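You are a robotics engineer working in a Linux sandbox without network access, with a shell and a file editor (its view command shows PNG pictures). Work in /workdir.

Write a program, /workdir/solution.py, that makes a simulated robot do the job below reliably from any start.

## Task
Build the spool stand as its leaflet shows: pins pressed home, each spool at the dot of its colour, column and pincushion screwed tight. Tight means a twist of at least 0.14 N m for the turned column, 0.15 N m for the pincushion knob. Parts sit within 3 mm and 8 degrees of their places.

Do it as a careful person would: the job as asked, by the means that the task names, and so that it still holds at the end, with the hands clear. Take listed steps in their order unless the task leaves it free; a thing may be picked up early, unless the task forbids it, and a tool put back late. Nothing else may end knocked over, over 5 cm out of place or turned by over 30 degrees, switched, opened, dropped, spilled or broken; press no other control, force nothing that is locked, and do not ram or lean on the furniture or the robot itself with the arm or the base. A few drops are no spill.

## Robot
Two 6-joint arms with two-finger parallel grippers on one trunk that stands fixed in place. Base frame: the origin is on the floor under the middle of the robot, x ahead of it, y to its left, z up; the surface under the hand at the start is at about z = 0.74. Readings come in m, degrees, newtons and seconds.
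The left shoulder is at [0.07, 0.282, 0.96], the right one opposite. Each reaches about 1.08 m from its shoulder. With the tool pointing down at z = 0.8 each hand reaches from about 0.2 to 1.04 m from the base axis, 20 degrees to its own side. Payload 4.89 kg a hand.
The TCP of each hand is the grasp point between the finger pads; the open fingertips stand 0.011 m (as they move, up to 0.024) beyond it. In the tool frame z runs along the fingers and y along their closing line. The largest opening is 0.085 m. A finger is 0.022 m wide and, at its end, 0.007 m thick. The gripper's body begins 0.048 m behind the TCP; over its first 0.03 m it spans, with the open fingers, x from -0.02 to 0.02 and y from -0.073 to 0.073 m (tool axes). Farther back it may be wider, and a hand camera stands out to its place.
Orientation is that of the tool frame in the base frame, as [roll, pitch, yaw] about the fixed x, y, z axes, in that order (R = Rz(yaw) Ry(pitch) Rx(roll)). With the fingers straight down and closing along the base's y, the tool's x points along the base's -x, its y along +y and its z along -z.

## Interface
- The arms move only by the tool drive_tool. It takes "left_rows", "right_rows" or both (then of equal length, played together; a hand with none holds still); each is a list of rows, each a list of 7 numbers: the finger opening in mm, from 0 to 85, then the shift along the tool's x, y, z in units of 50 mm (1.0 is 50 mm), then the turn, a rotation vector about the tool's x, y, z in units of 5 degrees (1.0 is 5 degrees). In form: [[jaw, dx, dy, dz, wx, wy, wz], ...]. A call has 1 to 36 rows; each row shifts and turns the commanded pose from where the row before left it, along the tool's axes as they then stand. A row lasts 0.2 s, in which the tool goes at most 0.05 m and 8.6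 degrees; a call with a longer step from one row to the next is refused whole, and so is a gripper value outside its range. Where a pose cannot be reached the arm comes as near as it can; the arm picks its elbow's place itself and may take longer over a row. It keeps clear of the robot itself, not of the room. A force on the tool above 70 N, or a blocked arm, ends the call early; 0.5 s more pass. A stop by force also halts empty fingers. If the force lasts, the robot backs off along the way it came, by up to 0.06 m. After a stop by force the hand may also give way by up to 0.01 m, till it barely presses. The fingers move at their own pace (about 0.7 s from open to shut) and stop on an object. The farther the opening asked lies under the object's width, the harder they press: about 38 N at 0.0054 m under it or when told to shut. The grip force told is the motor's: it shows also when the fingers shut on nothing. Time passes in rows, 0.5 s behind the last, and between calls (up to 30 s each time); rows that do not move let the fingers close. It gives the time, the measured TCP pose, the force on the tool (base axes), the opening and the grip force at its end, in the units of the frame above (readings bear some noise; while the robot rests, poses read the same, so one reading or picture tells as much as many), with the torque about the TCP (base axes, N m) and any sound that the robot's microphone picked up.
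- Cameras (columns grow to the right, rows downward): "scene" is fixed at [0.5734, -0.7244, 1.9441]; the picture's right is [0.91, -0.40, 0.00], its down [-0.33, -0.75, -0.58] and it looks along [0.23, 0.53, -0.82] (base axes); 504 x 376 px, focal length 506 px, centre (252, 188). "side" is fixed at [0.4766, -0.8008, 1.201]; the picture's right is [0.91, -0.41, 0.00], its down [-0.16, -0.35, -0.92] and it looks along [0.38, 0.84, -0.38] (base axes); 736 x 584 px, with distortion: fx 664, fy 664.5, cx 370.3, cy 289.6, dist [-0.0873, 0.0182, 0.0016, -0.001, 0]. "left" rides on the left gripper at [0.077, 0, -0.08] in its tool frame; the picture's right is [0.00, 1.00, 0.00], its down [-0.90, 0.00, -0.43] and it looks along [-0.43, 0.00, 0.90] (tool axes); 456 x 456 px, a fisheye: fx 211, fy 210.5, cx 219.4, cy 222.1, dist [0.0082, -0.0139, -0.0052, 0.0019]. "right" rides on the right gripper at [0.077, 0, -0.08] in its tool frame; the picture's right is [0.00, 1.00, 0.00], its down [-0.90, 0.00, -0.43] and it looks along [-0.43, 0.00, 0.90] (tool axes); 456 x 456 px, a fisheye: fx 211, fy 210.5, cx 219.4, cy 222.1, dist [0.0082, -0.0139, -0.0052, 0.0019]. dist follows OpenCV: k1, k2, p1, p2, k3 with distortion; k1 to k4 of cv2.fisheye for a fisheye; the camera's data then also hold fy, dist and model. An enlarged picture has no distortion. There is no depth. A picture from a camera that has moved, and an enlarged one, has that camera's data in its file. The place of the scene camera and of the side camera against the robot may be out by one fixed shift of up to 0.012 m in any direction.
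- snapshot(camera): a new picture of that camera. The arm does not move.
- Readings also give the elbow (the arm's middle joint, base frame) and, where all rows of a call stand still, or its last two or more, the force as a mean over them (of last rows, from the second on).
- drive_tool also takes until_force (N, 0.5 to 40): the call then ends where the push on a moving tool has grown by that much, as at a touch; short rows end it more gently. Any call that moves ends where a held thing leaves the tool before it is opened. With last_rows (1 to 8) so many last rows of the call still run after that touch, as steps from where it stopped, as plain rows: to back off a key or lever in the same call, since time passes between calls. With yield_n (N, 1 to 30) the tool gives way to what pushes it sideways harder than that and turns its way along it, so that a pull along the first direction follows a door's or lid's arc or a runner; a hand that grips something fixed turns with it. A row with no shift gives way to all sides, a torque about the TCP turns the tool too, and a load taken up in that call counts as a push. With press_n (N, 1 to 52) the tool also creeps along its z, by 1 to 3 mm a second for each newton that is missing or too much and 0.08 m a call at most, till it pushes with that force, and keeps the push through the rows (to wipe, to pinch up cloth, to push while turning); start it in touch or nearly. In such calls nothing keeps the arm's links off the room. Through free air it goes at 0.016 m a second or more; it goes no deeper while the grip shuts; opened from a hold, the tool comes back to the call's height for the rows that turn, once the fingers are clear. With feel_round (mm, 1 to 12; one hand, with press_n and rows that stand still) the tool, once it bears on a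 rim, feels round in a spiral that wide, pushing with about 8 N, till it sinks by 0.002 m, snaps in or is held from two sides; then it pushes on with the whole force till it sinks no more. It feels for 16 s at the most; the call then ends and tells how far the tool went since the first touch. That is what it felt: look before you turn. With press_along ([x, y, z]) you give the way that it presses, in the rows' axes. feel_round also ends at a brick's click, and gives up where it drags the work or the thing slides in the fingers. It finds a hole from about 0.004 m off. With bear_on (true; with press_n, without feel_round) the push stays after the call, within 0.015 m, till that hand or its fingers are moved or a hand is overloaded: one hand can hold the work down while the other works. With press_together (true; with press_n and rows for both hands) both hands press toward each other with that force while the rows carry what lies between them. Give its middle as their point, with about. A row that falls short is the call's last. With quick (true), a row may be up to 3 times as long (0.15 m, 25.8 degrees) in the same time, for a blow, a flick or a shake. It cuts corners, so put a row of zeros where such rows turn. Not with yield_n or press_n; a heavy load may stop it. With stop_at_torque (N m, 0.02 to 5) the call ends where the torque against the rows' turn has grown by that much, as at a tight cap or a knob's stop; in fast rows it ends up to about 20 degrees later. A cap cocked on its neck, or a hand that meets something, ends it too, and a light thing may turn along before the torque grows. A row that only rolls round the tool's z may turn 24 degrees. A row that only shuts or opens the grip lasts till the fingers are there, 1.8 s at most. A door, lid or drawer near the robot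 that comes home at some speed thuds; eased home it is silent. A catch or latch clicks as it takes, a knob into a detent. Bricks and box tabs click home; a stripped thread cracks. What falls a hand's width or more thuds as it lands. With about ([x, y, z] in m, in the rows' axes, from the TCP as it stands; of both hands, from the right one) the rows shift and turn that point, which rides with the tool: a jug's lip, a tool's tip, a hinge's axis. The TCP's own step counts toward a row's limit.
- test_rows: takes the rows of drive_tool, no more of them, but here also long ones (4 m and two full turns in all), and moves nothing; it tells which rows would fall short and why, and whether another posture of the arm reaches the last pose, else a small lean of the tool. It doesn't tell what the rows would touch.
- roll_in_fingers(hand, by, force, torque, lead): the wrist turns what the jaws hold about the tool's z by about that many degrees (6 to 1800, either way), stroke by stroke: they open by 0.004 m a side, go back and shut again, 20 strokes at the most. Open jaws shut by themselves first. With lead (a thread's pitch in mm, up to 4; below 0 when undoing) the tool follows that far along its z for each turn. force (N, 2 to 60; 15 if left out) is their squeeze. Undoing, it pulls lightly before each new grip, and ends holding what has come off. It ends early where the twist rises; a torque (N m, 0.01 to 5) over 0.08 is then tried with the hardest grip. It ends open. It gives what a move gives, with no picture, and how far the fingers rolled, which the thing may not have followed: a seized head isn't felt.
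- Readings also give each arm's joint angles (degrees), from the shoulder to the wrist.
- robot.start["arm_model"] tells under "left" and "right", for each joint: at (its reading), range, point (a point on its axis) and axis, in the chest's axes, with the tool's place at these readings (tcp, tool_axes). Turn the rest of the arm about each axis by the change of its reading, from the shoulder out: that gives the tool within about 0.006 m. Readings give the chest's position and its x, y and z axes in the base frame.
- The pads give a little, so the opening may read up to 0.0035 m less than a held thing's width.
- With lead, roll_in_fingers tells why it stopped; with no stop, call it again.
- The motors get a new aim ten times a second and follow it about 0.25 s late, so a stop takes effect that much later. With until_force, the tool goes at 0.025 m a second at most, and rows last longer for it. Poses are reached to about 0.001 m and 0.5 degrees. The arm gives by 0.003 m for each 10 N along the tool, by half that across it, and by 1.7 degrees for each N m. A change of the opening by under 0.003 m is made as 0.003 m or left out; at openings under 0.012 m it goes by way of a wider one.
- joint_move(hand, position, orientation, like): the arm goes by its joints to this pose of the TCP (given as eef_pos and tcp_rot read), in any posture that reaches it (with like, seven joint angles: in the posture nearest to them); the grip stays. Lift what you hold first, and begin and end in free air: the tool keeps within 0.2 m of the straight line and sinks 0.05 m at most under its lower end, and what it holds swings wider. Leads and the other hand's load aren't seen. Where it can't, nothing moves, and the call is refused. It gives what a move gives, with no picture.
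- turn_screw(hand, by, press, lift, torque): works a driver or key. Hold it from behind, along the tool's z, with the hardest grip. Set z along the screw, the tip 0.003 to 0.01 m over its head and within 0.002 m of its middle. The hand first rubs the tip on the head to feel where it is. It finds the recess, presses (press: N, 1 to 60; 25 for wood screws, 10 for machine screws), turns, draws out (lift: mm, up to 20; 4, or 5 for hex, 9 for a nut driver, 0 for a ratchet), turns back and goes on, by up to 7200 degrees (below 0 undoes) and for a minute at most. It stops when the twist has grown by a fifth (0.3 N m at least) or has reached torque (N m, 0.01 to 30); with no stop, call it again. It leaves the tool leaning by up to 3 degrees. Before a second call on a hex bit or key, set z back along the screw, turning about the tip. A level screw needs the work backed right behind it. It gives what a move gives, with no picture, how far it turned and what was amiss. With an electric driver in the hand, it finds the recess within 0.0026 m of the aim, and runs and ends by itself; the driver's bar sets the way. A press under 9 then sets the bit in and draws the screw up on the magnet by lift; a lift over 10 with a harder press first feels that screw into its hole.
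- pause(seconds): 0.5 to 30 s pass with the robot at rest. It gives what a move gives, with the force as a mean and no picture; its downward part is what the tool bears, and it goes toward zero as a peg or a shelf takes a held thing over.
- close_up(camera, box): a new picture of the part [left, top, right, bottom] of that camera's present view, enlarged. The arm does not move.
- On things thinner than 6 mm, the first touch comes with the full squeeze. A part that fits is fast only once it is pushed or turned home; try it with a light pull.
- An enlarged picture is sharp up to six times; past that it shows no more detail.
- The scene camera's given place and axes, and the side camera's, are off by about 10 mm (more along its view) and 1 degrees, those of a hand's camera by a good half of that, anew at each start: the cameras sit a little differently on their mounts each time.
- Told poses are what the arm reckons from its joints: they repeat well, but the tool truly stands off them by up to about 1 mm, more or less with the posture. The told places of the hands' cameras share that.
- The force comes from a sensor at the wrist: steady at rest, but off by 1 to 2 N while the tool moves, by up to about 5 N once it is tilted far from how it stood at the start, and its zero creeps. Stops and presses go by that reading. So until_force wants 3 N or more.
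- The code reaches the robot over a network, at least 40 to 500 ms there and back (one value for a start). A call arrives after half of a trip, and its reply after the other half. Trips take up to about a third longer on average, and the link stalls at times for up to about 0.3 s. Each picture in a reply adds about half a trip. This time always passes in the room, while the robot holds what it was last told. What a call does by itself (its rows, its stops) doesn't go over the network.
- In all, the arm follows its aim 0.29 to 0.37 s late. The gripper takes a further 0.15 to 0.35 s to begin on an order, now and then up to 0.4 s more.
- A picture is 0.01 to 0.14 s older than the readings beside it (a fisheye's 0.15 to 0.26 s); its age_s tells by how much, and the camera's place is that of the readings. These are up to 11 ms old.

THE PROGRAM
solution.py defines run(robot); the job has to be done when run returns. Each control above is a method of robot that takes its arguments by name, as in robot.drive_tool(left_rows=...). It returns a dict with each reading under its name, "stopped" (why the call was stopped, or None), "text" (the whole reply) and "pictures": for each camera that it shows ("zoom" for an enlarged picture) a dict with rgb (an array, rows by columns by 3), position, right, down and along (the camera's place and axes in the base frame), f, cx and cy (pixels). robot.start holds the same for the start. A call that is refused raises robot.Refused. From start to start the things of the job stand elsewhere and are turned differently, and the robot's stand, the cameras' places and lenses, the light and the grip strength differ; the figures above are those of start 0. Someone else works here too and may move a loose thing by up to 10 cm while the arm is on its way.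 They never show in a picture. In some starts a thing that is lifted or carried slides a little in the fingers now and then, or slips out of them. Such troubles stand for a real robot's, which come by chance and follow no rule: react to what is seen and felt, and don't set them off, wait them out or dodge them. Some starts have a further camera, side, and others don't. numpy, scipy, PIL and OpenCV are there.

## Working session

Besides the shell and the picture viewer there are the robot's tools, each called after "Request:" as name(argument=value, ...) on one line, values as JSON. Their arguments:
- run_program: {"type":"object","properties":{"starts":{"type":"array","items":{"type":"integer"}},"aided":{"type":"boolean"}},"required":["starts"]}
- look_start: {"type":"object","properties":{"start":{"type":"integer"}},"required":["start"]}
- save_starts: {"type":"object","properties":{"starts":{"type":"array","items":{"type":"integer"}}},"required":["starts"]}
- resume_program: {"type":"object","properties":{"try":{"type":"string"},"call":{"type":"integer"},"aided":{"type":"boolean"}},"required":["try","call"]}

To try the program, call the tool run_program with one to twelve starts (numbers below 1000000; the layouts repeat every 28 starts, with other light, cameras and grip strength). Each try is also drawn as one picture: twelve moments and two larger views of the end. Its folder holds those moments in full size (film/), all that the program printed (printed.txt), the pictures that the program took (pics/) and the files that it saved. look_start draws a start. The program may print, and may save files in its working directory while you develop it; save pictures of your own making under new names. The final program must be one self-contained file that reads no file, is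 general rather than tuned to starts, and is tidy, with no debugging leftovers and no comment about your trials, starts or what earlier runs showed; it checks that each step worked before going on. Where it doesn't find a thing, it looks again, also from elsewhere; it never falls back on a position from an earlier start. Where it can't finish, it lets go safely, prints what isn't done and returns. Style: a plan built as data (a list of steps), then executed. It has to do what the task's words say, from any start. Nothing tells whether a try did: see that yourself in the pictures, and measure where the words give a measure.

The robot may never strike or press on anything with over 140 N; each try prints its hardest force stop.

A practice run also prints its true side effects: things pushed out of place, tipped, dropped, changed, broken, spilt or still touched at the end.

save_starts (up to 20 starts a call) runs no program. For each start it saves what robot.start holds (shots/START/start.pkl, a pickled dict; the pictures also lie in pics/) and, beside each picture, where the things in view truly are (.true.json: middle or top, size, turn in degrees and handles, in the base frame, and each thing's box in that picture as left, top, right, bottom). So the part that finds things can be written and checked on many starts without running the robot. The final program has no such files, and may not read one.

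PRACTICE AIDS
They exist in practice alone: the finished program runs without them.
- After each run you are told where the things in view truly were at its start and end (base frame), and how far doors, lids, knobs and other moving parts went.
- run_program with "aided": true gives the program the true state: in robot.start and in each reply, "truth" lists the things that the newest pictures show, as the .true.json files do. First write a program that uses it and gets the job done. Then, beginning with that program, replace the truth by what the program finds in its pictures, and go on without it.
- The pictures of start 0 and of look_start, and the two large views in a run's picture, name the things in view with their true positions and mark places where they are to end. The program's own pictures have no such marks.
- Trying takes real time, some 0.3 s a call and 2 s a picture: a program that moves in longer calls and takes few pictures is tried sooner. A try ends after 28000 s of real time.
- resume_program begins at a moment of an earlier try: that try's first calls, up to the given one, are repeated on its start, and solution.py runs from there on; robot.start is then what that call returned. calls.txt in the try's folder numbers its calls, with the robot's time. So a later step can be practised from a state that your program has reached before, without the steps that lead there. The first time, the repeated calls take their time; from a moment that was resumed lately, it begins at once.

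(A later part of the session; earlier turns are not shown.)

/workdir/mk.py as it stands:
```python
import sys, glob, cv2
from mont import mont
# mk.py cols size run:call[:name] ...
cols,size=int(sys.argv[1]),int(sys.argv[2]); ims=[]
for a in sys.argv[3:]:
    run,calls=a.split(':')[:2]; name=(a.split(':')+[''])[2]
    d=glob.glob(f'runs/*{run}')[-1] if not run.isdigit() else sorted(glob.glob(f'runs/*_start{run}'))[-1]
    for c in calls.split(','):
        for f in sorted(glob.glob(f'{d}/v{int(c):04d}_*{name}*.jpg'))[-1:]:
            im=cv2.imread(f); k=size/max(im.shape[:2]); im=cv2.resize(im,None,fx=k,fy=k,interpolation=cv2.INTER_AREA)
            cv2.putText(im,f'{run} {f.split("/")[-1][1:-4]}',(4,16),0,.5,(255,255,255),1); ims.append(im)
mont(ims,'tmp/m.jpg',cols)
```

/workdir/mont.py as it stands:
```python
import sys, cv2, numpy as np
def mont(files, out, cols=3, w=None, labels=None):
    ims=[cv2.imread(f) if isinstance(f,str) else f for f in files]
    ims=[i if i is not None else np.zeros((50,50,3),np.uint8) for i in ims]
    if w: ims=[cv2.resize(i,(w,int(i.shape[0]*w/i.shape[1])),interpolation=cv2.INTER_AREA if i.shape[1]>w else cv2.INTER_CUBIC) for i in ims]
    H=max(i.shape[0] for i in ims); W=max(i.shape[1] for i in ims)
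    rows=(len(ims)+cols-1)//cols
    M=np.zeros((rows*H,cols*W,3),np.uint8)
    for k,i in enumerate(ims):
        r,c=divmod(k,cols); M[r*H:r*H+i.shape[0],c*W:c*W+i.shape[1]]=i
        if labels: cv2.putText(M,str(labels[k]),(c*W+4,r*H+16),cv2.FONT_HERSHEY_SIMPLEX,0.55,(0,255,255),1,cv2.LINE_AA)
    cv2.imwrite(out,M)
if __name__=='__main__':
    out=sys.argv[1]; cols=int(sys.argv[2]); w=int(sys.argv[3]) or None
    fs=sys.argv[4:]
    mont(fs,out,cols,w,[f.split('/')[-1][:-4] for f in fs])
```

View /workdir/tmp/m.jpg

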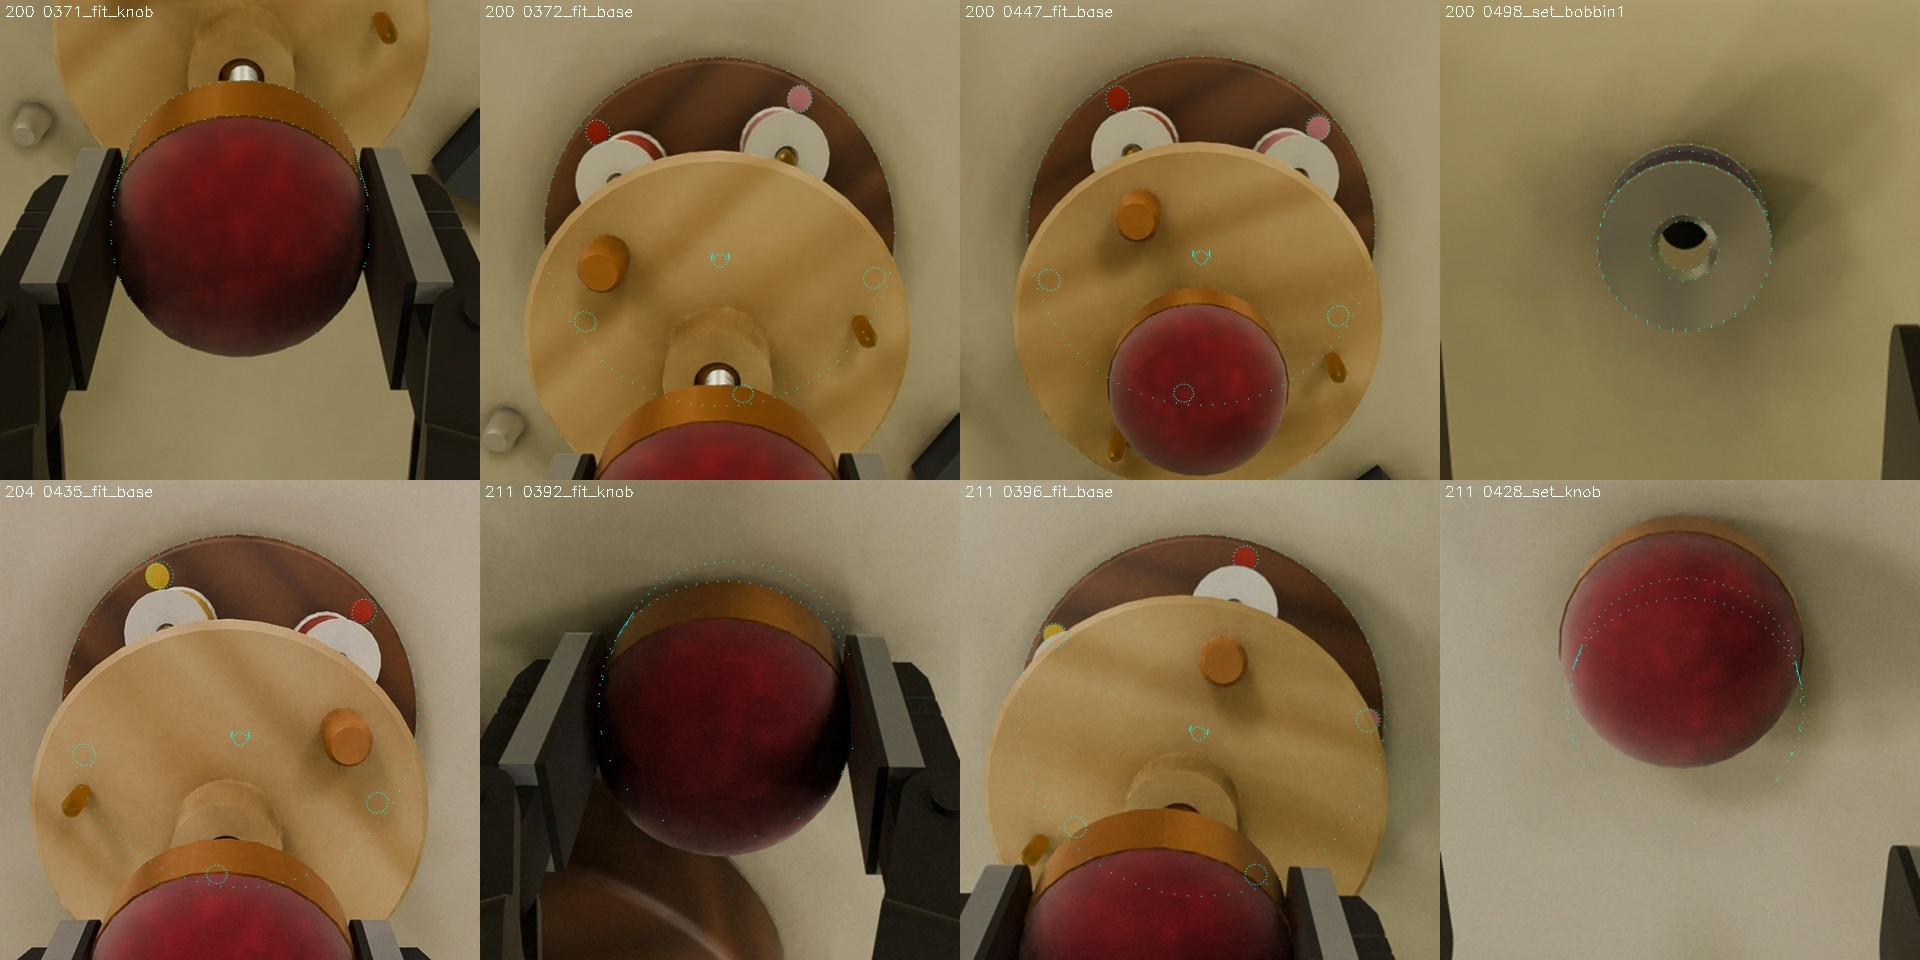

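```bash
cd /workdir && W=160 ./lg 011_start208 346 360 | grep -v -E "recognise" | cut -c1-150; echo ...; W=160 ./lg 011_start208 375 436 | grep -v -E "recognise| n3 " | cut -c1-150; python mk.py 4 480 208:355,359,408,411,425 201:22,24,26
```

```text
[346 696s] r n1 [609.6 157.4 819.2] roll 53.4 F [-0.5 0. -1.1] Tz 0.03 gap 46.5 
[348 698s] fit base share 0.77 moved [0.1 0.1 0. ] turned [0. 0. 0.] at [649.9 120. 751.9] truth-est [ 0.1 -0. -0.4]
[349 698s] fit blue spool share 0.93 moved [-0.6 0.1 0.5] turned [ 0.1 -0. -0. ] at [610.4 157.5 789.2] truth-est [-0.4 -0.5 -0.2]
[349 698s] STEP pink spool
[349 698s] take pink spool right slant -15 for rest [602.4 94.6 763.9]
[351 705s] settle pink spool score 0.81 moved [-1.5 0.1 0.1] at [872.2 -8.9 764.8] truth-est [-0.2 -0.1 0.2]
[352 707s] r n3 [871. -9.6 855.4] roll 3.4 F [-0.5 -0.2 -1.1] Tz 0.02 gap 46.5 
[353 708s] r n3 [871. -9.5 855.4] roll 3.4 F [-0.7 -0.1 -1.6] Tz 0.02 gap 46.5 
[354 712s] r n15 {until_force: 5} [871.5 -9.2 794.8] roll 3.4 F [-0.7 0.2 -0.5] Tz 0.01 gap 46.5 
[355 714s] r n1 [871.5 -9.2 794.9] roll 3.4 F [-0.1 0.4 -0.5] Tz 0.0 gap 31.6 
[356 714s] fit pink spool in hand share 0.86 moved [ 0.1 -0.1 0. ] turned [ 0. 0.1 -0. ] at [872.2 -9.1 764.8] truth-est [-0.2 0.1 0.2]
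[356 714s] free: 0.87 [-0.1 0. 0.2]
[359 720s] fit pink spool in hand share 0.44 moved [0. 0. 0.] turned [0. 0. 0.] at [602.5 95.1 879.5] truth-est [-2.5 -1.1 -3.5]
[359 720s] free: 0.49 [ 2.1 -0. -3.8]
[359 720s] fit pink spool in hand share 0.50 moved [0. 0. 0.] turned [0. 0. 0.] at [602.5 95.1 879.5] truth-est [-2.5 -1.1 -3.5]
[359 720s] TROUBLE the pink spool does not sit in the fingers as it should
[359 720s] PREPARE
...
[376 735s] fit base share 0.72 moved [ 0.2 -0.2 0. ] turned [0. 0. 0.2] at [650.1 119.8 751.9] truth-est [-0.1 0.2 -0.4]
[376 735s] fit base share 0.69 moved [ 0.6 -0.5 -0. ] turned [ 0. 0. -0.1] at [650.6 119.3 751.9] truth-est [-0.6 0.7 -0.4]
[411 782s] fit pink spool in hand share 0.44 moved [0. 0. 0.] turned [0. 0. 0.] at [670.2 -90.3 799.6] truth-est [-2.2 -0.7 -3.6]
[411 782s] free: 0.47 [ 1.6 -0. -2.6]
[411 782s] fit pink spool in hand share 0.88 moved [3.1 0. 3.5] turned [ 0. 3.9 -0.1] at [668.2 -90.8 795.5] truth-est [-0.2 -0.2 0.5]
[414 788s] r n10 {until_force: 4} [669.4 -89.8 798.9] roll 4.3 F [-0.8 -0.5 -0.6] Tz 0.03 gap 31.6 STOP10 force
[414 788s] left -0.2
[414 788s] release pink spool at [670. -90. 740.]
[415 789s] r n1 [669.4 -89.8 798.9] roll 4.3 F [-1. -0.1 -1.4] Tz 0.02 gap 46.5 
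[416 791s] STEP pink spool
[416 791s] take pink spool right slant -15 for rest [603.1 93.8 763.9]
[418 796s] settle pink spool score 0.81 moved [ 0.2 0.1 -0. ] at [670.2 -89.9 764.8] truth-est [-0.2 -0.1 0.2]
[420 802s] r n17 {until_force: 5} [668.8 -91. 795.5] roll 4.2 F [-0.5 0.5 -1.3] Tz -0.02 gap 46.5 
[421 804s] r n1 [668.8 -91. 795.7] roll 4.2 F [-0.2 0.7 -0.9] Tz -0.01 gap 31.6 
[422 804s] fit pink spool in hand share 0.88 moved [-0.1 -0.1 -0. ] turned [ 0.2 0.1 -0.2] at [670.5 -90.7 764.8] truth-est [-0.5 -0.3 0.2]
[422 804s] free: 0.88 [ 0. -0. 0.]
[425 809s] fit pink spool in hand share 0.35 moved [0. 0. 0.] turned [0. 0. 0.] at [602.6 93.8 880.2] truth-est [-1.6 -0.8 -3.2]
[425 809s] free: 0.46 [ 1.3 0. -3.4]
[425 809s] fit pink spool in hand share 0.86 moved [2.9 0.1 2.5] turned [-0.2 3.2 0.3] at [600.7 92.9 877.1] truth-est [ 0.3 0.1 -0.1]
[426 809s] fit base share 0.70 moved [-0.8 0.6 -0.1] turned [ 0. 0. -0.1] at [649.8 119.9 751.8] truth-est [ 0.2 0.1 -0.3]
[429 819s] r n29 {until_force: 4} [601. 93.7 823. ] roll 5.5 F [-0.4 0.5 -0.9] Tz 0.0 gap 31.6 STOP29 force
[429 819s] left 0.5
[429 819s] release pink spool at [602.3 94.4 764.2]
[430 821s] r n1 [601. 93.7 823. ] roll 5.5 F [-0.7 0.4 -1.4] Tz 0.0 gap 46.5 
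[432 823s] fit base share 0.73 moved [ 0.4 -0.2 -0. ] turned [ 0. 0. -0.] at [650.2 119.7 751.7] truth-est [-0.2 0.3 -0.2]
[433 823s] fit pink spool share 0.90 moved [0.1 0.1 0.7] turned [-0. -0. -0.] at [602.8 94.4 789.2] truth-est [-0.8 -0.4 -0.2]
[433 823s] STEP deck
[433 823s] take deck left slant -15 for rest [650.2 119.7 879.7]
[436 834s] settle deck score 0.73 moved [-1.4 0. -0. ] at [1033.4 411.2 752.8] truth-est [-0.4 -0.2 0.2]
```

View /workdir/tmp/m.jpg

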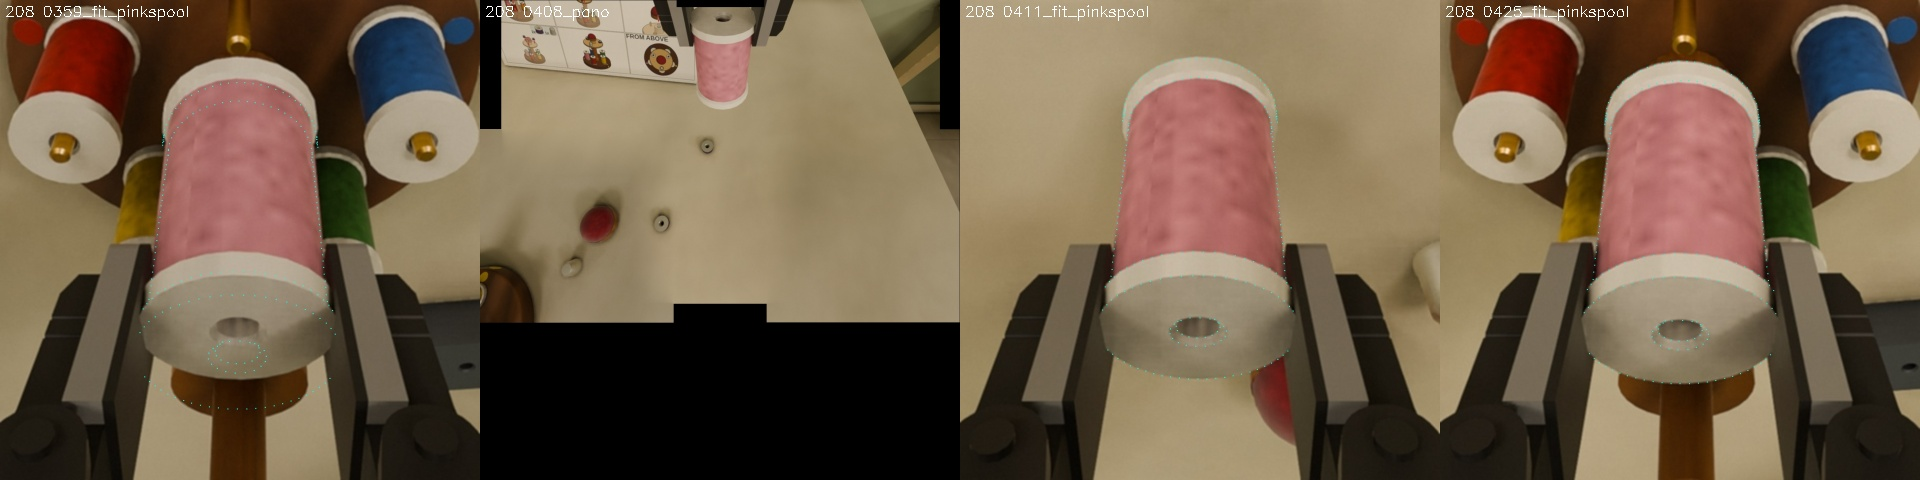

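```bash
cd /workdir && W=160 ./lg 011_start201 0 42 | cut -c1-150 | tail -22; ls runs/011_start201 | head -30 | tr '\n' ' '; python mk.py 4 480 201:14,31,33,35,37,39,41,7
```

```text
[0 0s] PREPARE
[16 11s] recognise leaflet 0.62 [1045.3 -264. 781.5] tipped 0
[16 11s] recognise base 0.79 [733.8 4.5 750.8] tipped 0
[16 11s] recognise rack 0.74 [822.3 249.2 752.7] tipped 0
[16 11s] recognise column 0.72 [901.3 -60.5 755.9] tipped 90
[19 51s] settle base score 0.80 moved [ 8.2 8.3 -1.5] at [742. 12.8 749.3] truth-est [-3. -3.8 2.2]
[21 54s] settle base score 0.48 moved [ 3.3 7.5 -2.7] at [737.1 12. 748.1] truth-est [ 1.9 -3. 3.4]
[23 58s] settle base score 0.79 moved [ 1. 8.1 -0.7] at [734.8 12.6 750.1] truth-est [ 4.2 -3.6 1.4]
[25 63s] settle base score 0.85 moved [ 3.7 0.4 -1.6] at [737.5 4.9 749.2] truth-est [1.5 4.1 2.3]
[27 67s] settle base score 0.81 moved [ 8.3 1.4 -1.8] at [742.1 6. 748.9] truth-est [-3.1 3. 2.6]
[29 71s] settle base score 0.74 moved [10.7 4.7 1.2] at [744.5 9.2 752. ] truth-est [-5.5 -0.2 -0.5]
[29 71s] calibrated left [ 2.5 0.9 -2. ] [-3.1 4.3 -1.8] 0.48 [738.9 9.5 740. ]
[32 81s] settle base score 0.47 moved [10.1 -2.9 0.3] at [749.1 6.6 752.3] truth-est [-10.1 2.4 -0.8]
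[34 86s] settle base score 0.56 moved [-5.7 2.4 0.4] at [733.2 11.9 752.4] truth-est [ 5.8 -2.9 -0.9]
[36 90s] settle base score 0.50 moved [-4.3 4.4 -0.2] at [734.6 13.9 751.8] truth-est [ 4.4 -4.9 -0.3]
[38 95s] settle base score 0.50 moved [-8.9 8.4 0.2] at [730. 17.9 752.2] truth-est [ 9. -8.9 -0.7]
[40 99s] settle base score 0.51 moved [-6.1 13.4 0.2] at [732.8 22.9 752.2] truth-est [ 6.2 -13.9 -0.7]
[42 103s] settle base score 0.48 moved [ 3.9 6.6 -0.4] at [742.8 16.1 751.6] truth-est [-3.8 -7.1 -0.1]
[42 103s] TROUBLE the right camera did not see the base well
[42 103s] PREPARE
calls.txt film film.png log.txt pics printed.txt s0000.pkl s0042.pkl s0070.pkl s0098.pkl s0126.pkl s0154.pkl solution.py v0008_pano.jpg v0016_pano.jpg v0019_set_base.jpg v0021_set_base.jpg v0023_set_base.jpg v0025_set_base.jpg v0027_set_base.jpg v0029_set_base.jpg v0032_set_base.jpg v0034_set_base.jpg v0036_set_base.jpg v0038_set_base.jpg v0040_set_base.jpg v0042_set_base.jpg v0050_pano.jpg v0058_pano.jpg v0060_set_base.jpg Traceback (most recent call last):
  File "/workdir/mk.py", line 12, in <module>
    mont(ims,'tmp/m.jpg',cols)
    ~~~~^^^^^^^^^^^^^^^^^^^^^^
  File "/workdir/mont.py", line 6, in mont
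    H=max(i.shape[0] for i in ims); W=max(i.shape[1] for i in ims)
ValueError: max() iterable argument is empty
```

```bash
cd /workdir && python mk.py 4 480 201:21,23,32,34 202:87,91 205:70,74 207:89,113,125,187; W=150 ./lg 011_start202 84 116 | grep -E "settle|take|recog"; W=150 ./lg 011_start202 0 60 | grep column;  W=150 ./lg 011_start205 0 75 | grep column; W=150 ./lg 011_start207 0 128 | grep -E "column"
```

```text
[86 208s] settle column score 0.45 moved [-1.8 0.9 -0.4] at [1062.7 202.9 755.5] truth-est [-36.7 -5.9 0.5]
[100 238s] take column left slant 60 for stand [610. -90. 740.]
[102 245s] settle column score 0.51 moved [ 0.8 1.6 -0.1] at [640.8 391.3 755.7] truth-est [35.2 -2.3 0.3]
[114 272s] take column left slant 0 for screw [740. 0.6 764.2]
[116 279s] settle column score 0.21 moved [ 9.4 12.3 0.1] at [619.4 -77.7 816.1] truth-est [ 49.6 36.7 -39.1]
[16 10s] recognise column 0.65 [1037.4 195.8 756. ] tipped 90
[58 115s] recognise column 0.64 [1064.4 202. 755.8] tipped 90
[16 12s] recognise column 0.59 [969.6 173.5 755.5] tipped 90
[58 123s] recognise column 0.58 [1005.4 198.6 755.8] tipped 90
[67 174s] STEP column
[67 174s] take column left slant 105 for stand [712.6 217.5 755.8]
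[70 186s] settle column score 0.50 moved [-0.4 -1.3 -0.4] at [1004.1 198.2 755.4] truth-est [-27.1 -24.2 0.6]
[74 193s] fit column in hand share 0.47 moved [0. 0. 0.] turned [0. 0. 0.] at [1004. 198.4 755.3] truth-est [-27. -24.4 0.7]
[74 193s] fit column in hand share 0.49 moved [0. 0. 0.] turned [0. 0. 0.] at [1004. 198.4 755.3] truth-est [-27. -24.4 0.7]
[16 12s] recognise column 0.71 [995.4 262. 755.8] tipped 90
[58 119s] recognise column 0.64 [1029.7 251.1 755.6] tipped 90
[82 199s] STEP column
[82 199s] take column left slant -120 for stand [ 740.7 -152.2 755.8]
[85 210s] settle column score 0.62 moved [-1.7 4. 0.1] at [1027.7 253.7 755.7] truth-est [-31.7 8.3 0.3]
[90 219s] fit column in hand share 0.64 moved [-0.5 0.2 -0. ] turned [-0. -0.3 -0.3] at [1028.2 254. 755.8] truth-est [-32.2 8. 0.2]
[93 228s] fit column in hand share 0.58 moved [-0.4 -0. 0. ] turned [-0. -0.2 -0.2] at [ 669.6 -179.8 790.6] truth-est [31.4 12.8 -0.6]
[96 234s] release column at [ 740.7 -152.2 755.8]
[98 238s] take column left slant 60 for stand [ 610. -180. 740.]
[100 248s] settle column score 0.61 moved [-3. 1.4 0.1] at [ 666.9 -178.3 755.9] truth-est [34.1 13.3 0.1]
[105 256s] fit column in hand share 0.57 moved [ 0.4 -0.2 0. ] turned [-0. 0.4 -0. ] at [ 666.7 -178.8 755.7] truth-est [34.3 12.8 0.3]
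[108 265s] fit column in hand share 0.62 moved [-0. 0. 0.] turned [0. 0. 0.1] at [ 609.7 -179.9 852.7] truth-est [ 0.3 -0.1 -36.7]
[113 272s] fit column in hand share 0.34 moved [0. 0. 0.] turned [0. 0. 0.] at [ 610.4 -180.1 851.9] truth-est [0.6 0.1 0.1]
[113 272s] fit column in hand share 0.35 moved [0. 0. 0.] turned [0. 0. 0.] at [ 610.4 -180.1 851.9] truth-est [0.6 0.1 0.1]
[116 278s] release column at [ 610. -180. 740.]
[118 282s] take column left slant 0 for screw [740.9 0.1 764.1]
[120 288s] settle column score 0.53 moved [ 7.8 -3.6 0.1] at [ 617.8 -183.6 816.1] truth-est [-6.8 4.6 -0.1]
[125 298s] fit column in hand share 0.38 moved [0. 0. 0.] turned [0. 0. 0.] at [ 618.1 -183.2 816.1] truth-est [-6.1 5.2 -0.1]
[125 298s] fit column in hand share 0.40 moved [0. 0. 0.] turned [0. 0. 0.] at [ 618.1 -183.2 816.1] truth-est [-6.1 5.2 -0.1]
[128 303s] fit column in hand share 0.39 moved [0. 0. 0.] turned [0. 0. 0.] at [740.9 0.4 888.2] truth-est [-7.9 2.6 -0.2]
[128 303s] fit column in hand share 0.37 moved [0. 0. 0.] turned [0. 0. 0.] at [740.9 0.4 888.2] truth-est [-7.9 2.6 -0.2]
[128 303s] TROUBLE the column does not sit in the fingers as it should
```

View /workdir/tmp/m.jpg

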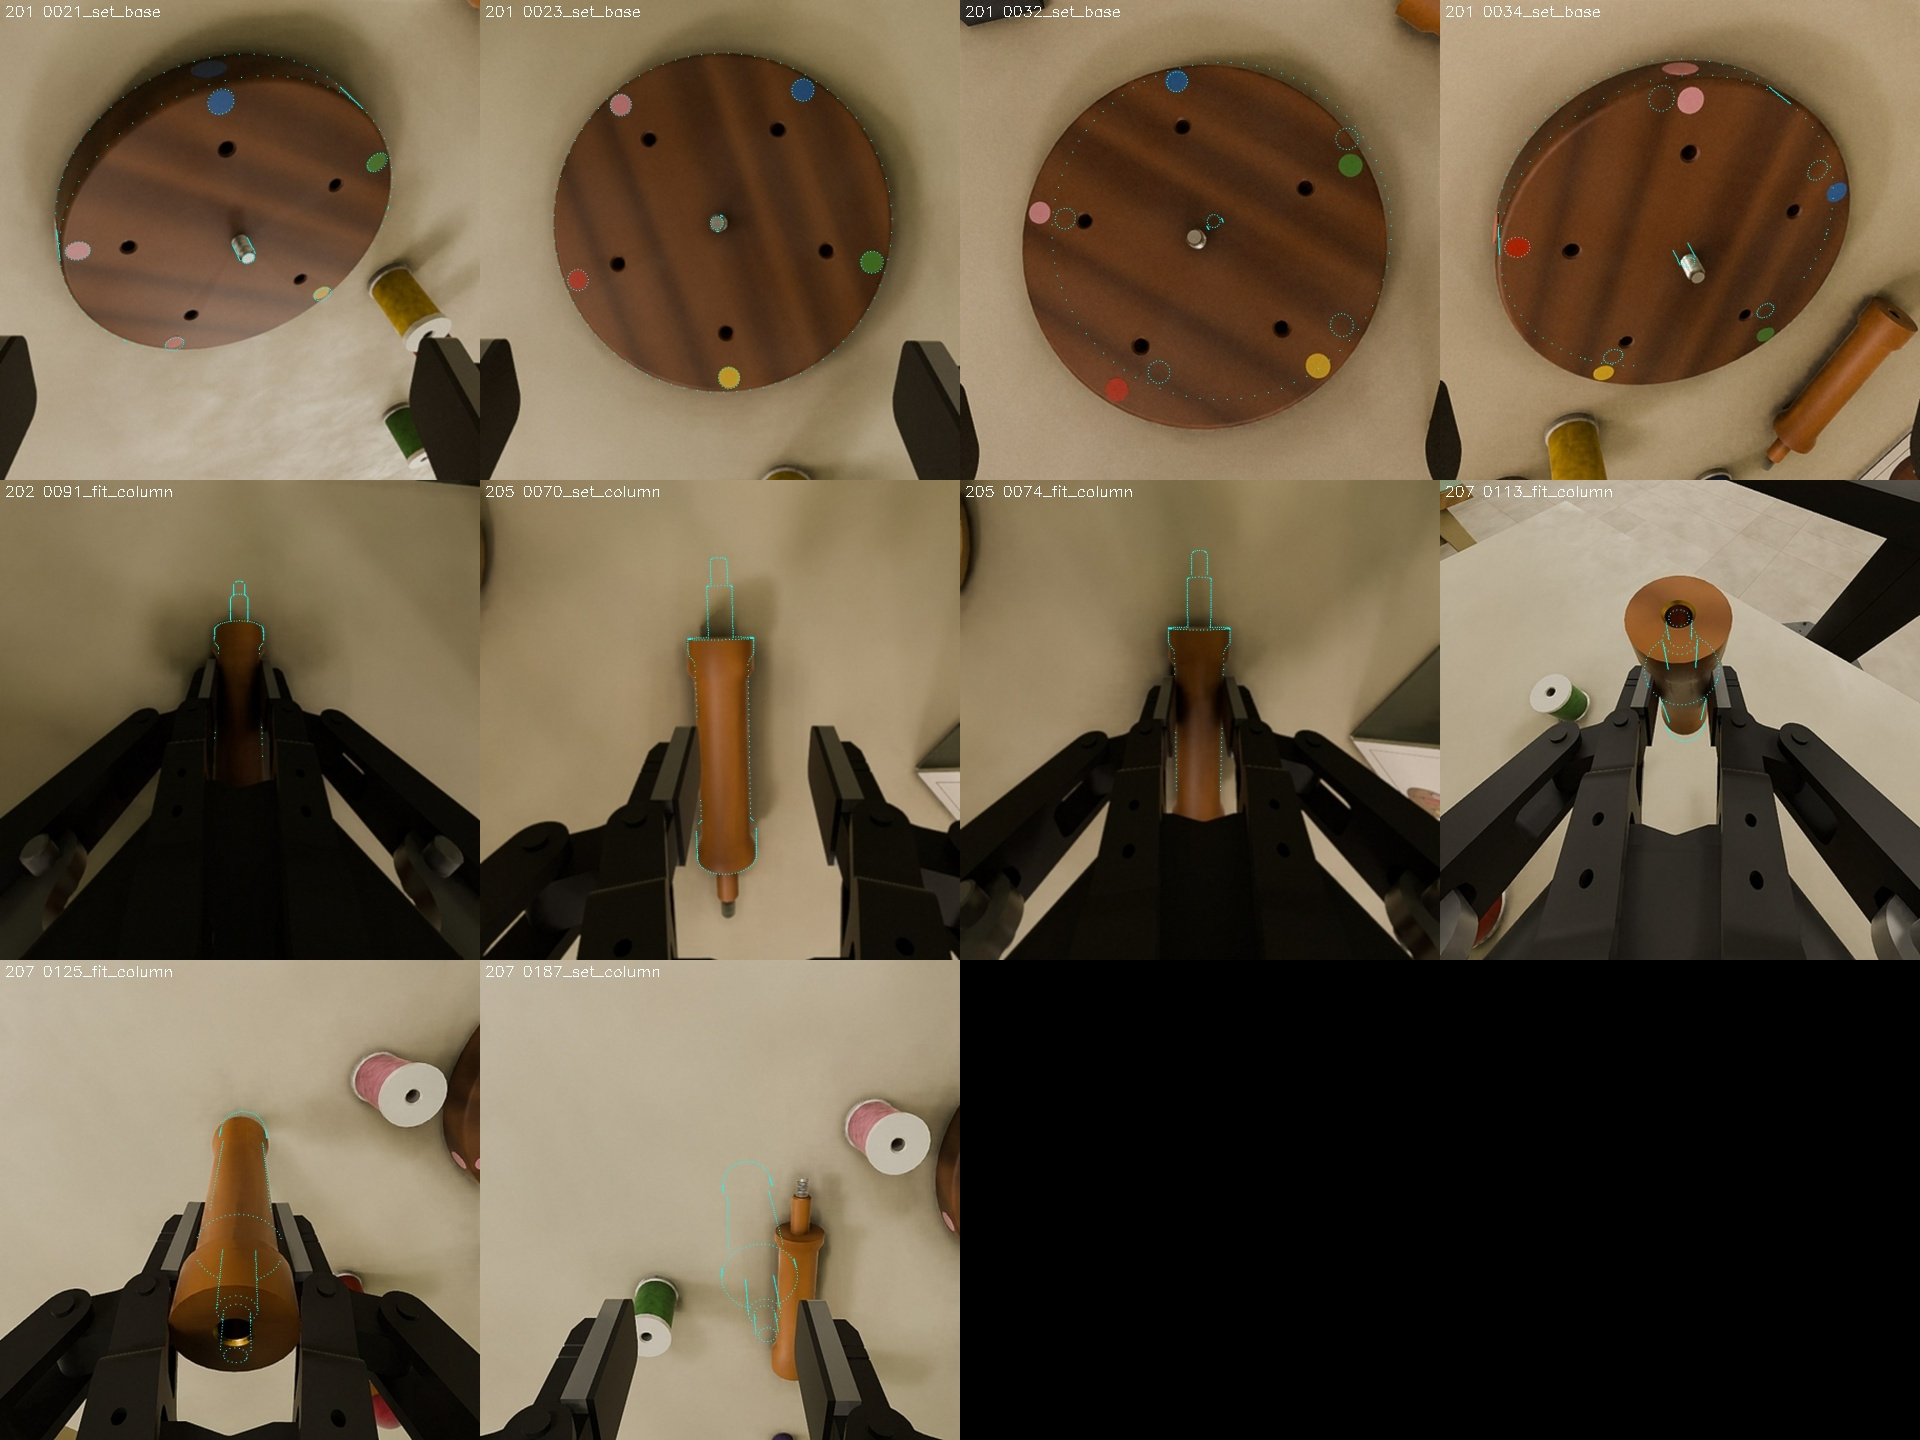

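```bash
cd /workdir && W=150 ./lg 011_start210 143 188 | grep -v -E " n3 |free:"; python mk.py 4 480 210:145,149,152,153,161 206:186,187,188 207:335,340 205:335,339
```

```text
[143 356s] fit rack share 0.92 moved [-0.3 -2.8 -0.1] turned [0. 0. 0.2] at [715.4 284. 752.9] 
[144 356s] settle pin 1 score 0.71 moved [ 0.2 -0.6 -0.1] at [714.9 203.4 780.7] truth-est [ 0.1 39.6 0.3]
[147 364s] l n14 {until_force: 5} [714.5 202.1 813.7] roll 71.2 F [ 1.1 0.1 -0.2] Tz 0.02 gap 24.1 
[148 366s] l n1 [714.6 202.1 813.8] roll 71.2 F [ 1.1 0. -0.2] Tz 0.04 gap 5.9 
[149 366s] fit pin 1 in hand share 0.72 moved [-1. -0.7 0.3] turned [-1. -3.6 1.1] at [716.4 203.8 780.7] truth-est [-1.4 39.2 0.3]
[152 373s] fit pin 1 in hand share 0.62 moved [-0.7 -0.3 0.1] turned [ 0.3 -1.3 -0.3] at [701.5 81.3 834.1] truth-est [ 13.5 161.7 -53.1]
[153 373s] fit base share 0.78 moved [ 0.4 0.3 -0.3] turned [ 0. 0. -0.1] at [719. 31.1 751.3] truth-est [ 1. -0.1 0.2]
[156 380s] l n15 {until_force: 4} [702.3 83.9 831.7] roll -25.1 F [ 1. 0.5 -0.4] Tz 0.0 gap 5.9 STOP10 force
[156 380s] left 14.2
[157 383s] l n11 {press_n: 7.0} [702.5 83.7 831.6] roll -25.1 F [-0.7 0.9 7.6] Tz 0.0 gap 5.9 
[157 383s] left 14.1
[158 386s] l n11 {press_n: 7.0} [702.7 83.7 831.6] roll -25.1 F [-0.6 0.9 7.4] Tz 0.0 gap 5.9 
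[158 386s] left 14.1
[159 387s] left 14.0
[161 390s] fit pin 1 in hand share 0.57 moved [-0.6 0. 0. ] turned [ 0.1 -0.8 -0.1] at [702.2 81.9 832.8] truth-est [ 12.8 161.1 -51.8]
[162 390s] fit base share 0.80 moved [ 0.1 -0.3 0.1] turned [0. 0. 0.] at [719.2 30.8 751.4] truth-est [0.8 0.2 0.1]
[165 396s] l n15 {until_force: 4} [702.4 83.2 831.6] roll -24.5 F [ 0.3 -1.2 -0.2] Tz 0.02 gap 5.9 STOP10 force
[165 396s] left 14.0
[166 399s] l n11 {press_n: 7.2} [702.6 83.1 831.5] roll -24.5 F [-1.5 -0.3 7.7] Tz 0.01 gap 5.9 
[166 399s] left 13.9
[167 402s] l n11 {press_n: 7.2} [702.8 83.1 831.5] roll -24.5 F [-1.6 -0.3 7.7] Tz 0.02 gap 5.9 
[167 402s] left 13.9
[168 404s] left 14.0
[170 406s] fit pin 1 in hand share 0.63 moved [-0. -0. 0.] turned [-0.1 -0.3 0. ] at [701. 82.3 833.2] truth-est [ 14. 160.7 -52.2]
[171 406s] fit base share 0.82 moved [-0.3 -0. -0.1] turned [ 0. 0. -0.1] at [718.9 30.8 751.3] truth-est [ 1.1 -0.8 0.2]
[174 413s] l n15 {until_force: 4} [703.1 82.2 831.6] roll -25.0 F [ 0.5 -0.5 1. ] Tz 0.02 gap 5.9 STOP10 force
[174 413s] left 14.2
[175 416s] l n11 {press_n: 7.1} [703.3 82.1 831.6] roll -25.0 F [-0.8 0.2 6.5] Tz 0.01 gap 5.9 
[175 416s] left 14.2
[176 433s] l n11 {press_n: 7.1, feel_round: 3} [700.9 82.7 830.9] roll -25.1 F [ 0.4 -2.8 7.5] Tz 0.03 gap 5.9 {the left tool went since the first tou
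[176 433s] left 13.5
[177 434s] left 14.1
[179 437s] fit pin 1 in hand share 0.64 moved [-0.4 -0.1 0.1] turned [ 0.1 -2.4 -0. ] at [699.9 82.6 832.8] truth-est [ 15.1 160.4 -51.8]
[180 437s] fit base share 0.81 moved [ 0.3 -0. -0.1] turned [ 0. 0. -0.] at [719.2 30.8 751.2] truth-est [0.8 0.2 0.3]
[183 444s] l n15 {until_force: 4} [703.6 82.4 830.8] roll -24.8 F [ 0.6 -0.1 0.4] Tz 0.01 gap 5.9 STOP9 force
[183 444s] left 14.0
[184 447s] l n11 {press_n: 6.0} [703.8 82.3 830.8] roll -24.8 F [-0.2 -0.1 6.1] Tz 0.02 gap 5.9 
[184 447s] left 14.0
[185 464s] l n11 {press_n: 6.0, feel_round: 4} [704. 82.4 829.4] roll -26.3 F [-3.3 -1.9 6.4] Tz 0.05 gap 5.9 {the left tool went since the first touc
[185 464s] left 12.6
[186 465s] left 14.3
[187 467s] TROUBLE the pin 1 does not go in
[187 467s] PREPARE
```

View /workdir/tmp/m.jpg

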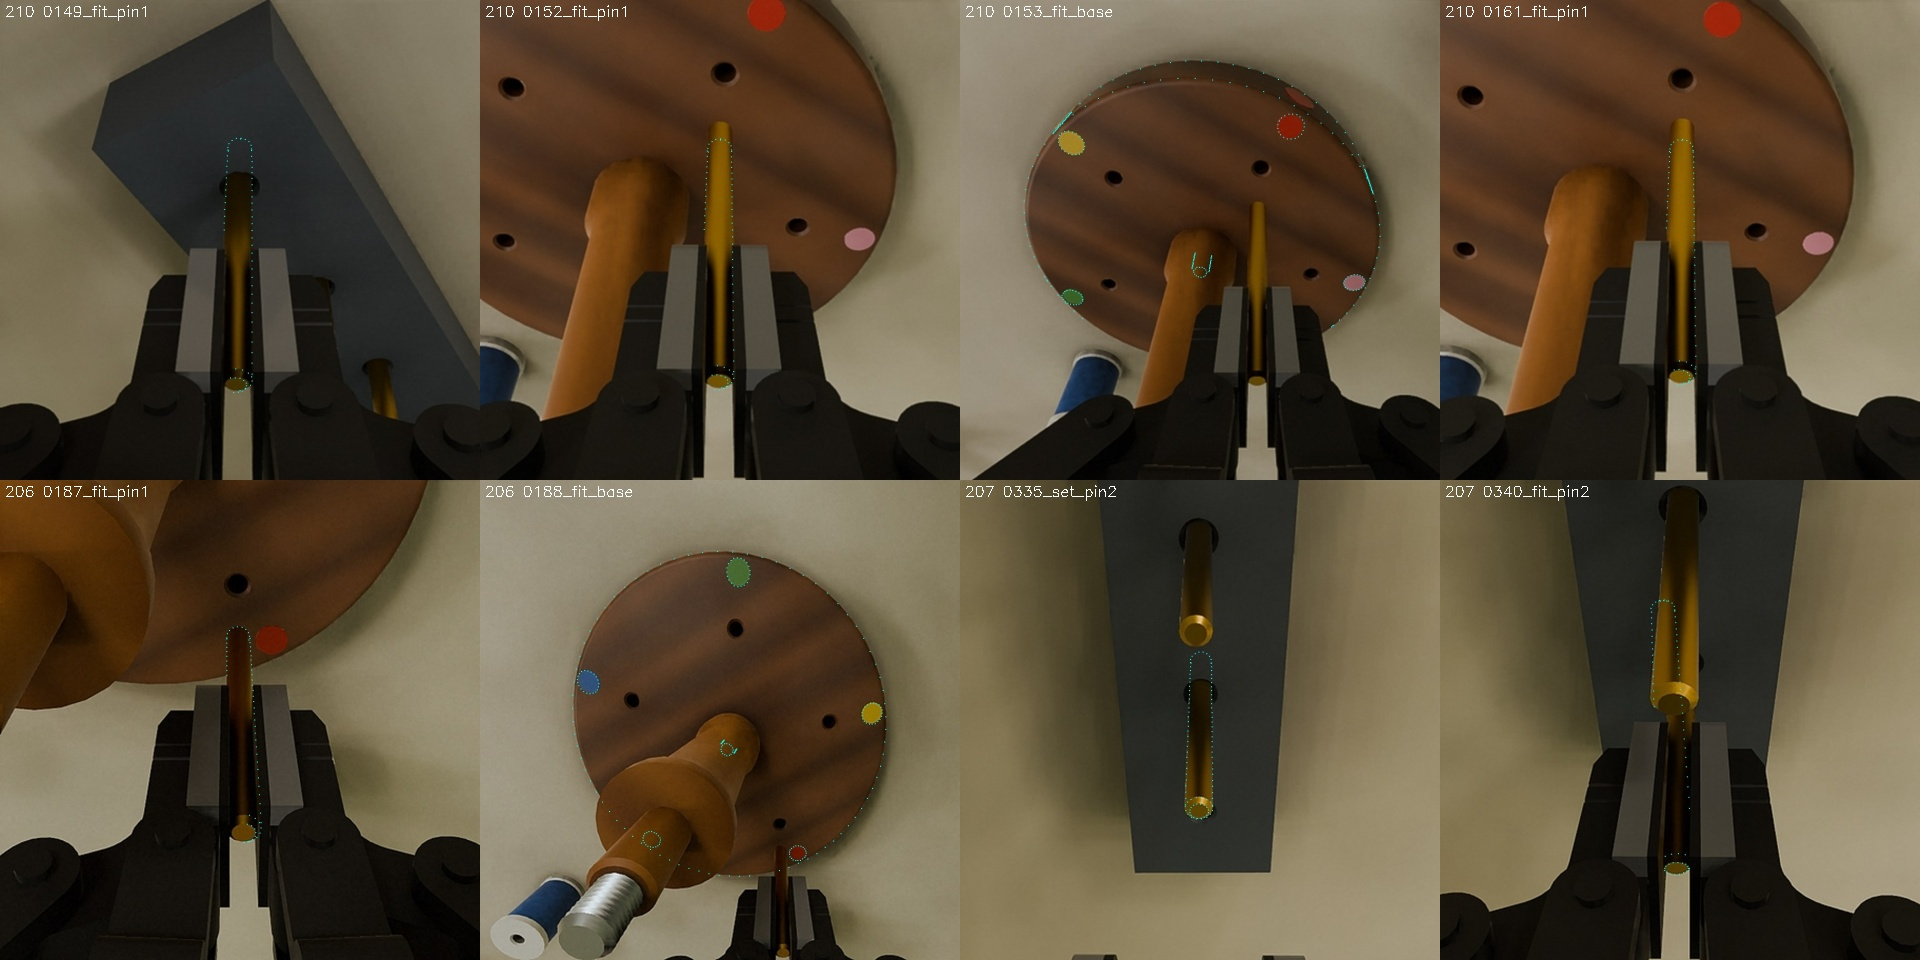

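```bash
cd /workdir && W=150 ./lg 011_start211 384 447 | grep -v -E " n3 |free:" | grep -E "knob|TROU|left"; echo; W=150 ./lg 011_start205 330 341 | grep -v -E " n3 |free:";  W=150 ./lg 011_start205 341 360 | grep yellow; W=150 ./lg 011_start205 446 470 | grep knob; for s in 204 205 208 209; do grep -A14 "STEP knob" runs/011_start$s/log.txt >/dev/null; awk '/STEP knob/{f=1} f&&/ left [-0-9]/{printf "%s ", $4}' runs/011_start$s/log.txt; echo; done
```

```text
[385 882s] STEP knob
[385 882s] take knob left slant 0 for screw [698.7 60.2 906.1]
[387 891s] settle knob score 0.61 moved [ 2.1 -2.8 -0.5] at [693.9 -69. 758.3] truth-est [-2.9 3. 0.7]
[392 901s] fit knob in hand share 0.52 moved [0.3 0.9 0.3] turned [ -1.9 -10.8 -0.6] at [692.7 -70.1 758. ] truth-est [-1.7 4.1 1. ]
[395 910s] fit knob in hand share 0.61 moved [-0.5 -0.4 0.1] turned [-1.5 -5.4 -1.5] at [698.8 59.7 969.1] truth-est [ 4.2 -1.7 -0.1]
[396 910s] TROUBLE the base is not where it was
[416 940s] fit knob in hand share 0.73 moved [-0.4 -0.5 0.2] turned [ 0. -12.1 0.6] at [ 609.9 -120. 793. ] truth-est [ 3.1 -2. -0. ]
[419 947s] left 5.8
[421 949s] fit knob in hand share 0.69 moved [ 0. 0.1 -0.1] turned [-0.3 -1.3 -0.7] at [ 610.3 -119.7 794.1] truth-est [ 3.7 -2.3 4.9]
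[424 956s] left 0.4
[424 956s] release knob at [ 610. -120. 740.]
[426 960s] STEP knob
[426 960s] take knob left slant 0 for screw [699.1 58.6 906.1]
[428 965s] settle knob score 0.00 moved [-0.4 1.3 -0.1] at [ 609.6 -118.7 758.6] truth-est [-11.6 6.7 0.4]
[428 965s] TROUBLE the knob is not where it was
[444 980s] recognise knob 0.65 [ 598.8 -112. 758.7] tipped 0
[444 980s] STEP knob
[444 980s] take knob right slant 0 for screw [698.8 58.1 906.1]
[446 993s] settle knob score 0.00 moved [-0.2 -0.7 -0.2] at [ 598.6 -112.7 758.6] truth-est [-0.6 0.7 0.4]
[446 993s] TROUBLE the knob is not where it was

[331 746s] fit base share 0.63 moved [-0.2 -0. 0. ] turned [0. 0. 0.1] at [701.6 58.5 751.4] truth-est [0.4 0.5 0.1]
[332 746s] fit red spool share 0.95 moved [-0.2 0.8 0.5] turned [ 0.1 0.1 -0. ] at [742.5 94.2 788.7] truth-est [ 0.5 -0.2 0.3]
[332 746s] STEP yellow spool
[332 746s] take yellow spool left slant -15 for rest [681.1 108.3 763.4]
[334 754s] settle yellow spool score 0.64 moved [-2.9 0.2 0.2] at [735.3 -69.2 764.7] truth-est [-0.3 0.2 0.3]
[337 761s] l n15 {until_force: 5} [734.3 -68.5 793.9] roll -3.5 F [0.7 1.2 0.4] Tz -0.02 gap 46.4 
[338 763s] l n1 [734.4 -68.5 794. ] roll -3.5 F [0.9 1.3 0.6] Tz -0.03 gap 0.0 
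[339 765s] l n1 [734.4 -68.5 794. ] roll -3.5 F [0.9 1.1 0.6] Tz -0.02 gap 46.4 
[339 765s] TROUBLE the fingers missed the yellow spool
[339 765s] PREPARE
[341 771s] l n1 [ 483.8 260. 1179.4] roll 3.9 F [1.3 0.9 0.9] Tz 0.0 gap 85.2 
[356 780s] recognise yellow spool 0.59 [ 742.6 -158.8 764.8] tipped 0
[356 780s] STEP yellow spool
[356 780s] take yellow spool right slant -15 for rest [684.5 108.6 763.5]
[358 797s] settle yellow spool score 0.67 moved [-1.6 1.8 -0.2] at [ 741.1 -157. 764.5] truth-est [-1.1 -0. 0.5]
[447 980s] STEP knob
[447 980s] take knob left slant 0 for screw [701.8 58.5 905.6]
[449 986s] settle knob score 0.00 moved [-1.2 0.1 -0.6] at [ 628.3 -266.7 758.6] truth-est [ 0.7 -0.3 0.4]
[449 986s] TROUBLE the knob is not where it was
[466 1002s] recognise knob 0.72 [ 629.7 -267.3 758.9] tipped 0
[466 1002s] STEP knob
[466 1002s] take knob right slant 0 for screw [704. 57.7 905.6]
[468 1013s] settle knob score 0.71 moved [-1. 0.1 -0. ] at [ 628.8 -267.2 758.9] truth-est [0.2 0.2 0.1]
6.7 6.6 6.6 10.1 10.0 9.9 9.9 10.0 10.0 9.5 9.3 10.1 
6.7 6.6 6.6 10.1 10.4 10.3 10.4 10.1 10.4 9.7 9.1 10.2 9.9 9.9 8.7 10.5 
6.7 6.6 6.6 10.1 9.7 9.6 9.6 10.1 12.6 10.4 10.5 10.1 10.1 9.4 9.3 10.1 3.5 
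6.8 6.8 6.8 10.0 10.1 10.0 10.0 10.1 10.8 9.6 10.2 10.2 9.9 9.9 9.0 10.2 3.4 6.8 6.8 6.8 10.0 9.9 9.6 9.6 10.0 10.3 9.9 9.7 10.8 10.1 10.1 10.9 10.2 
```

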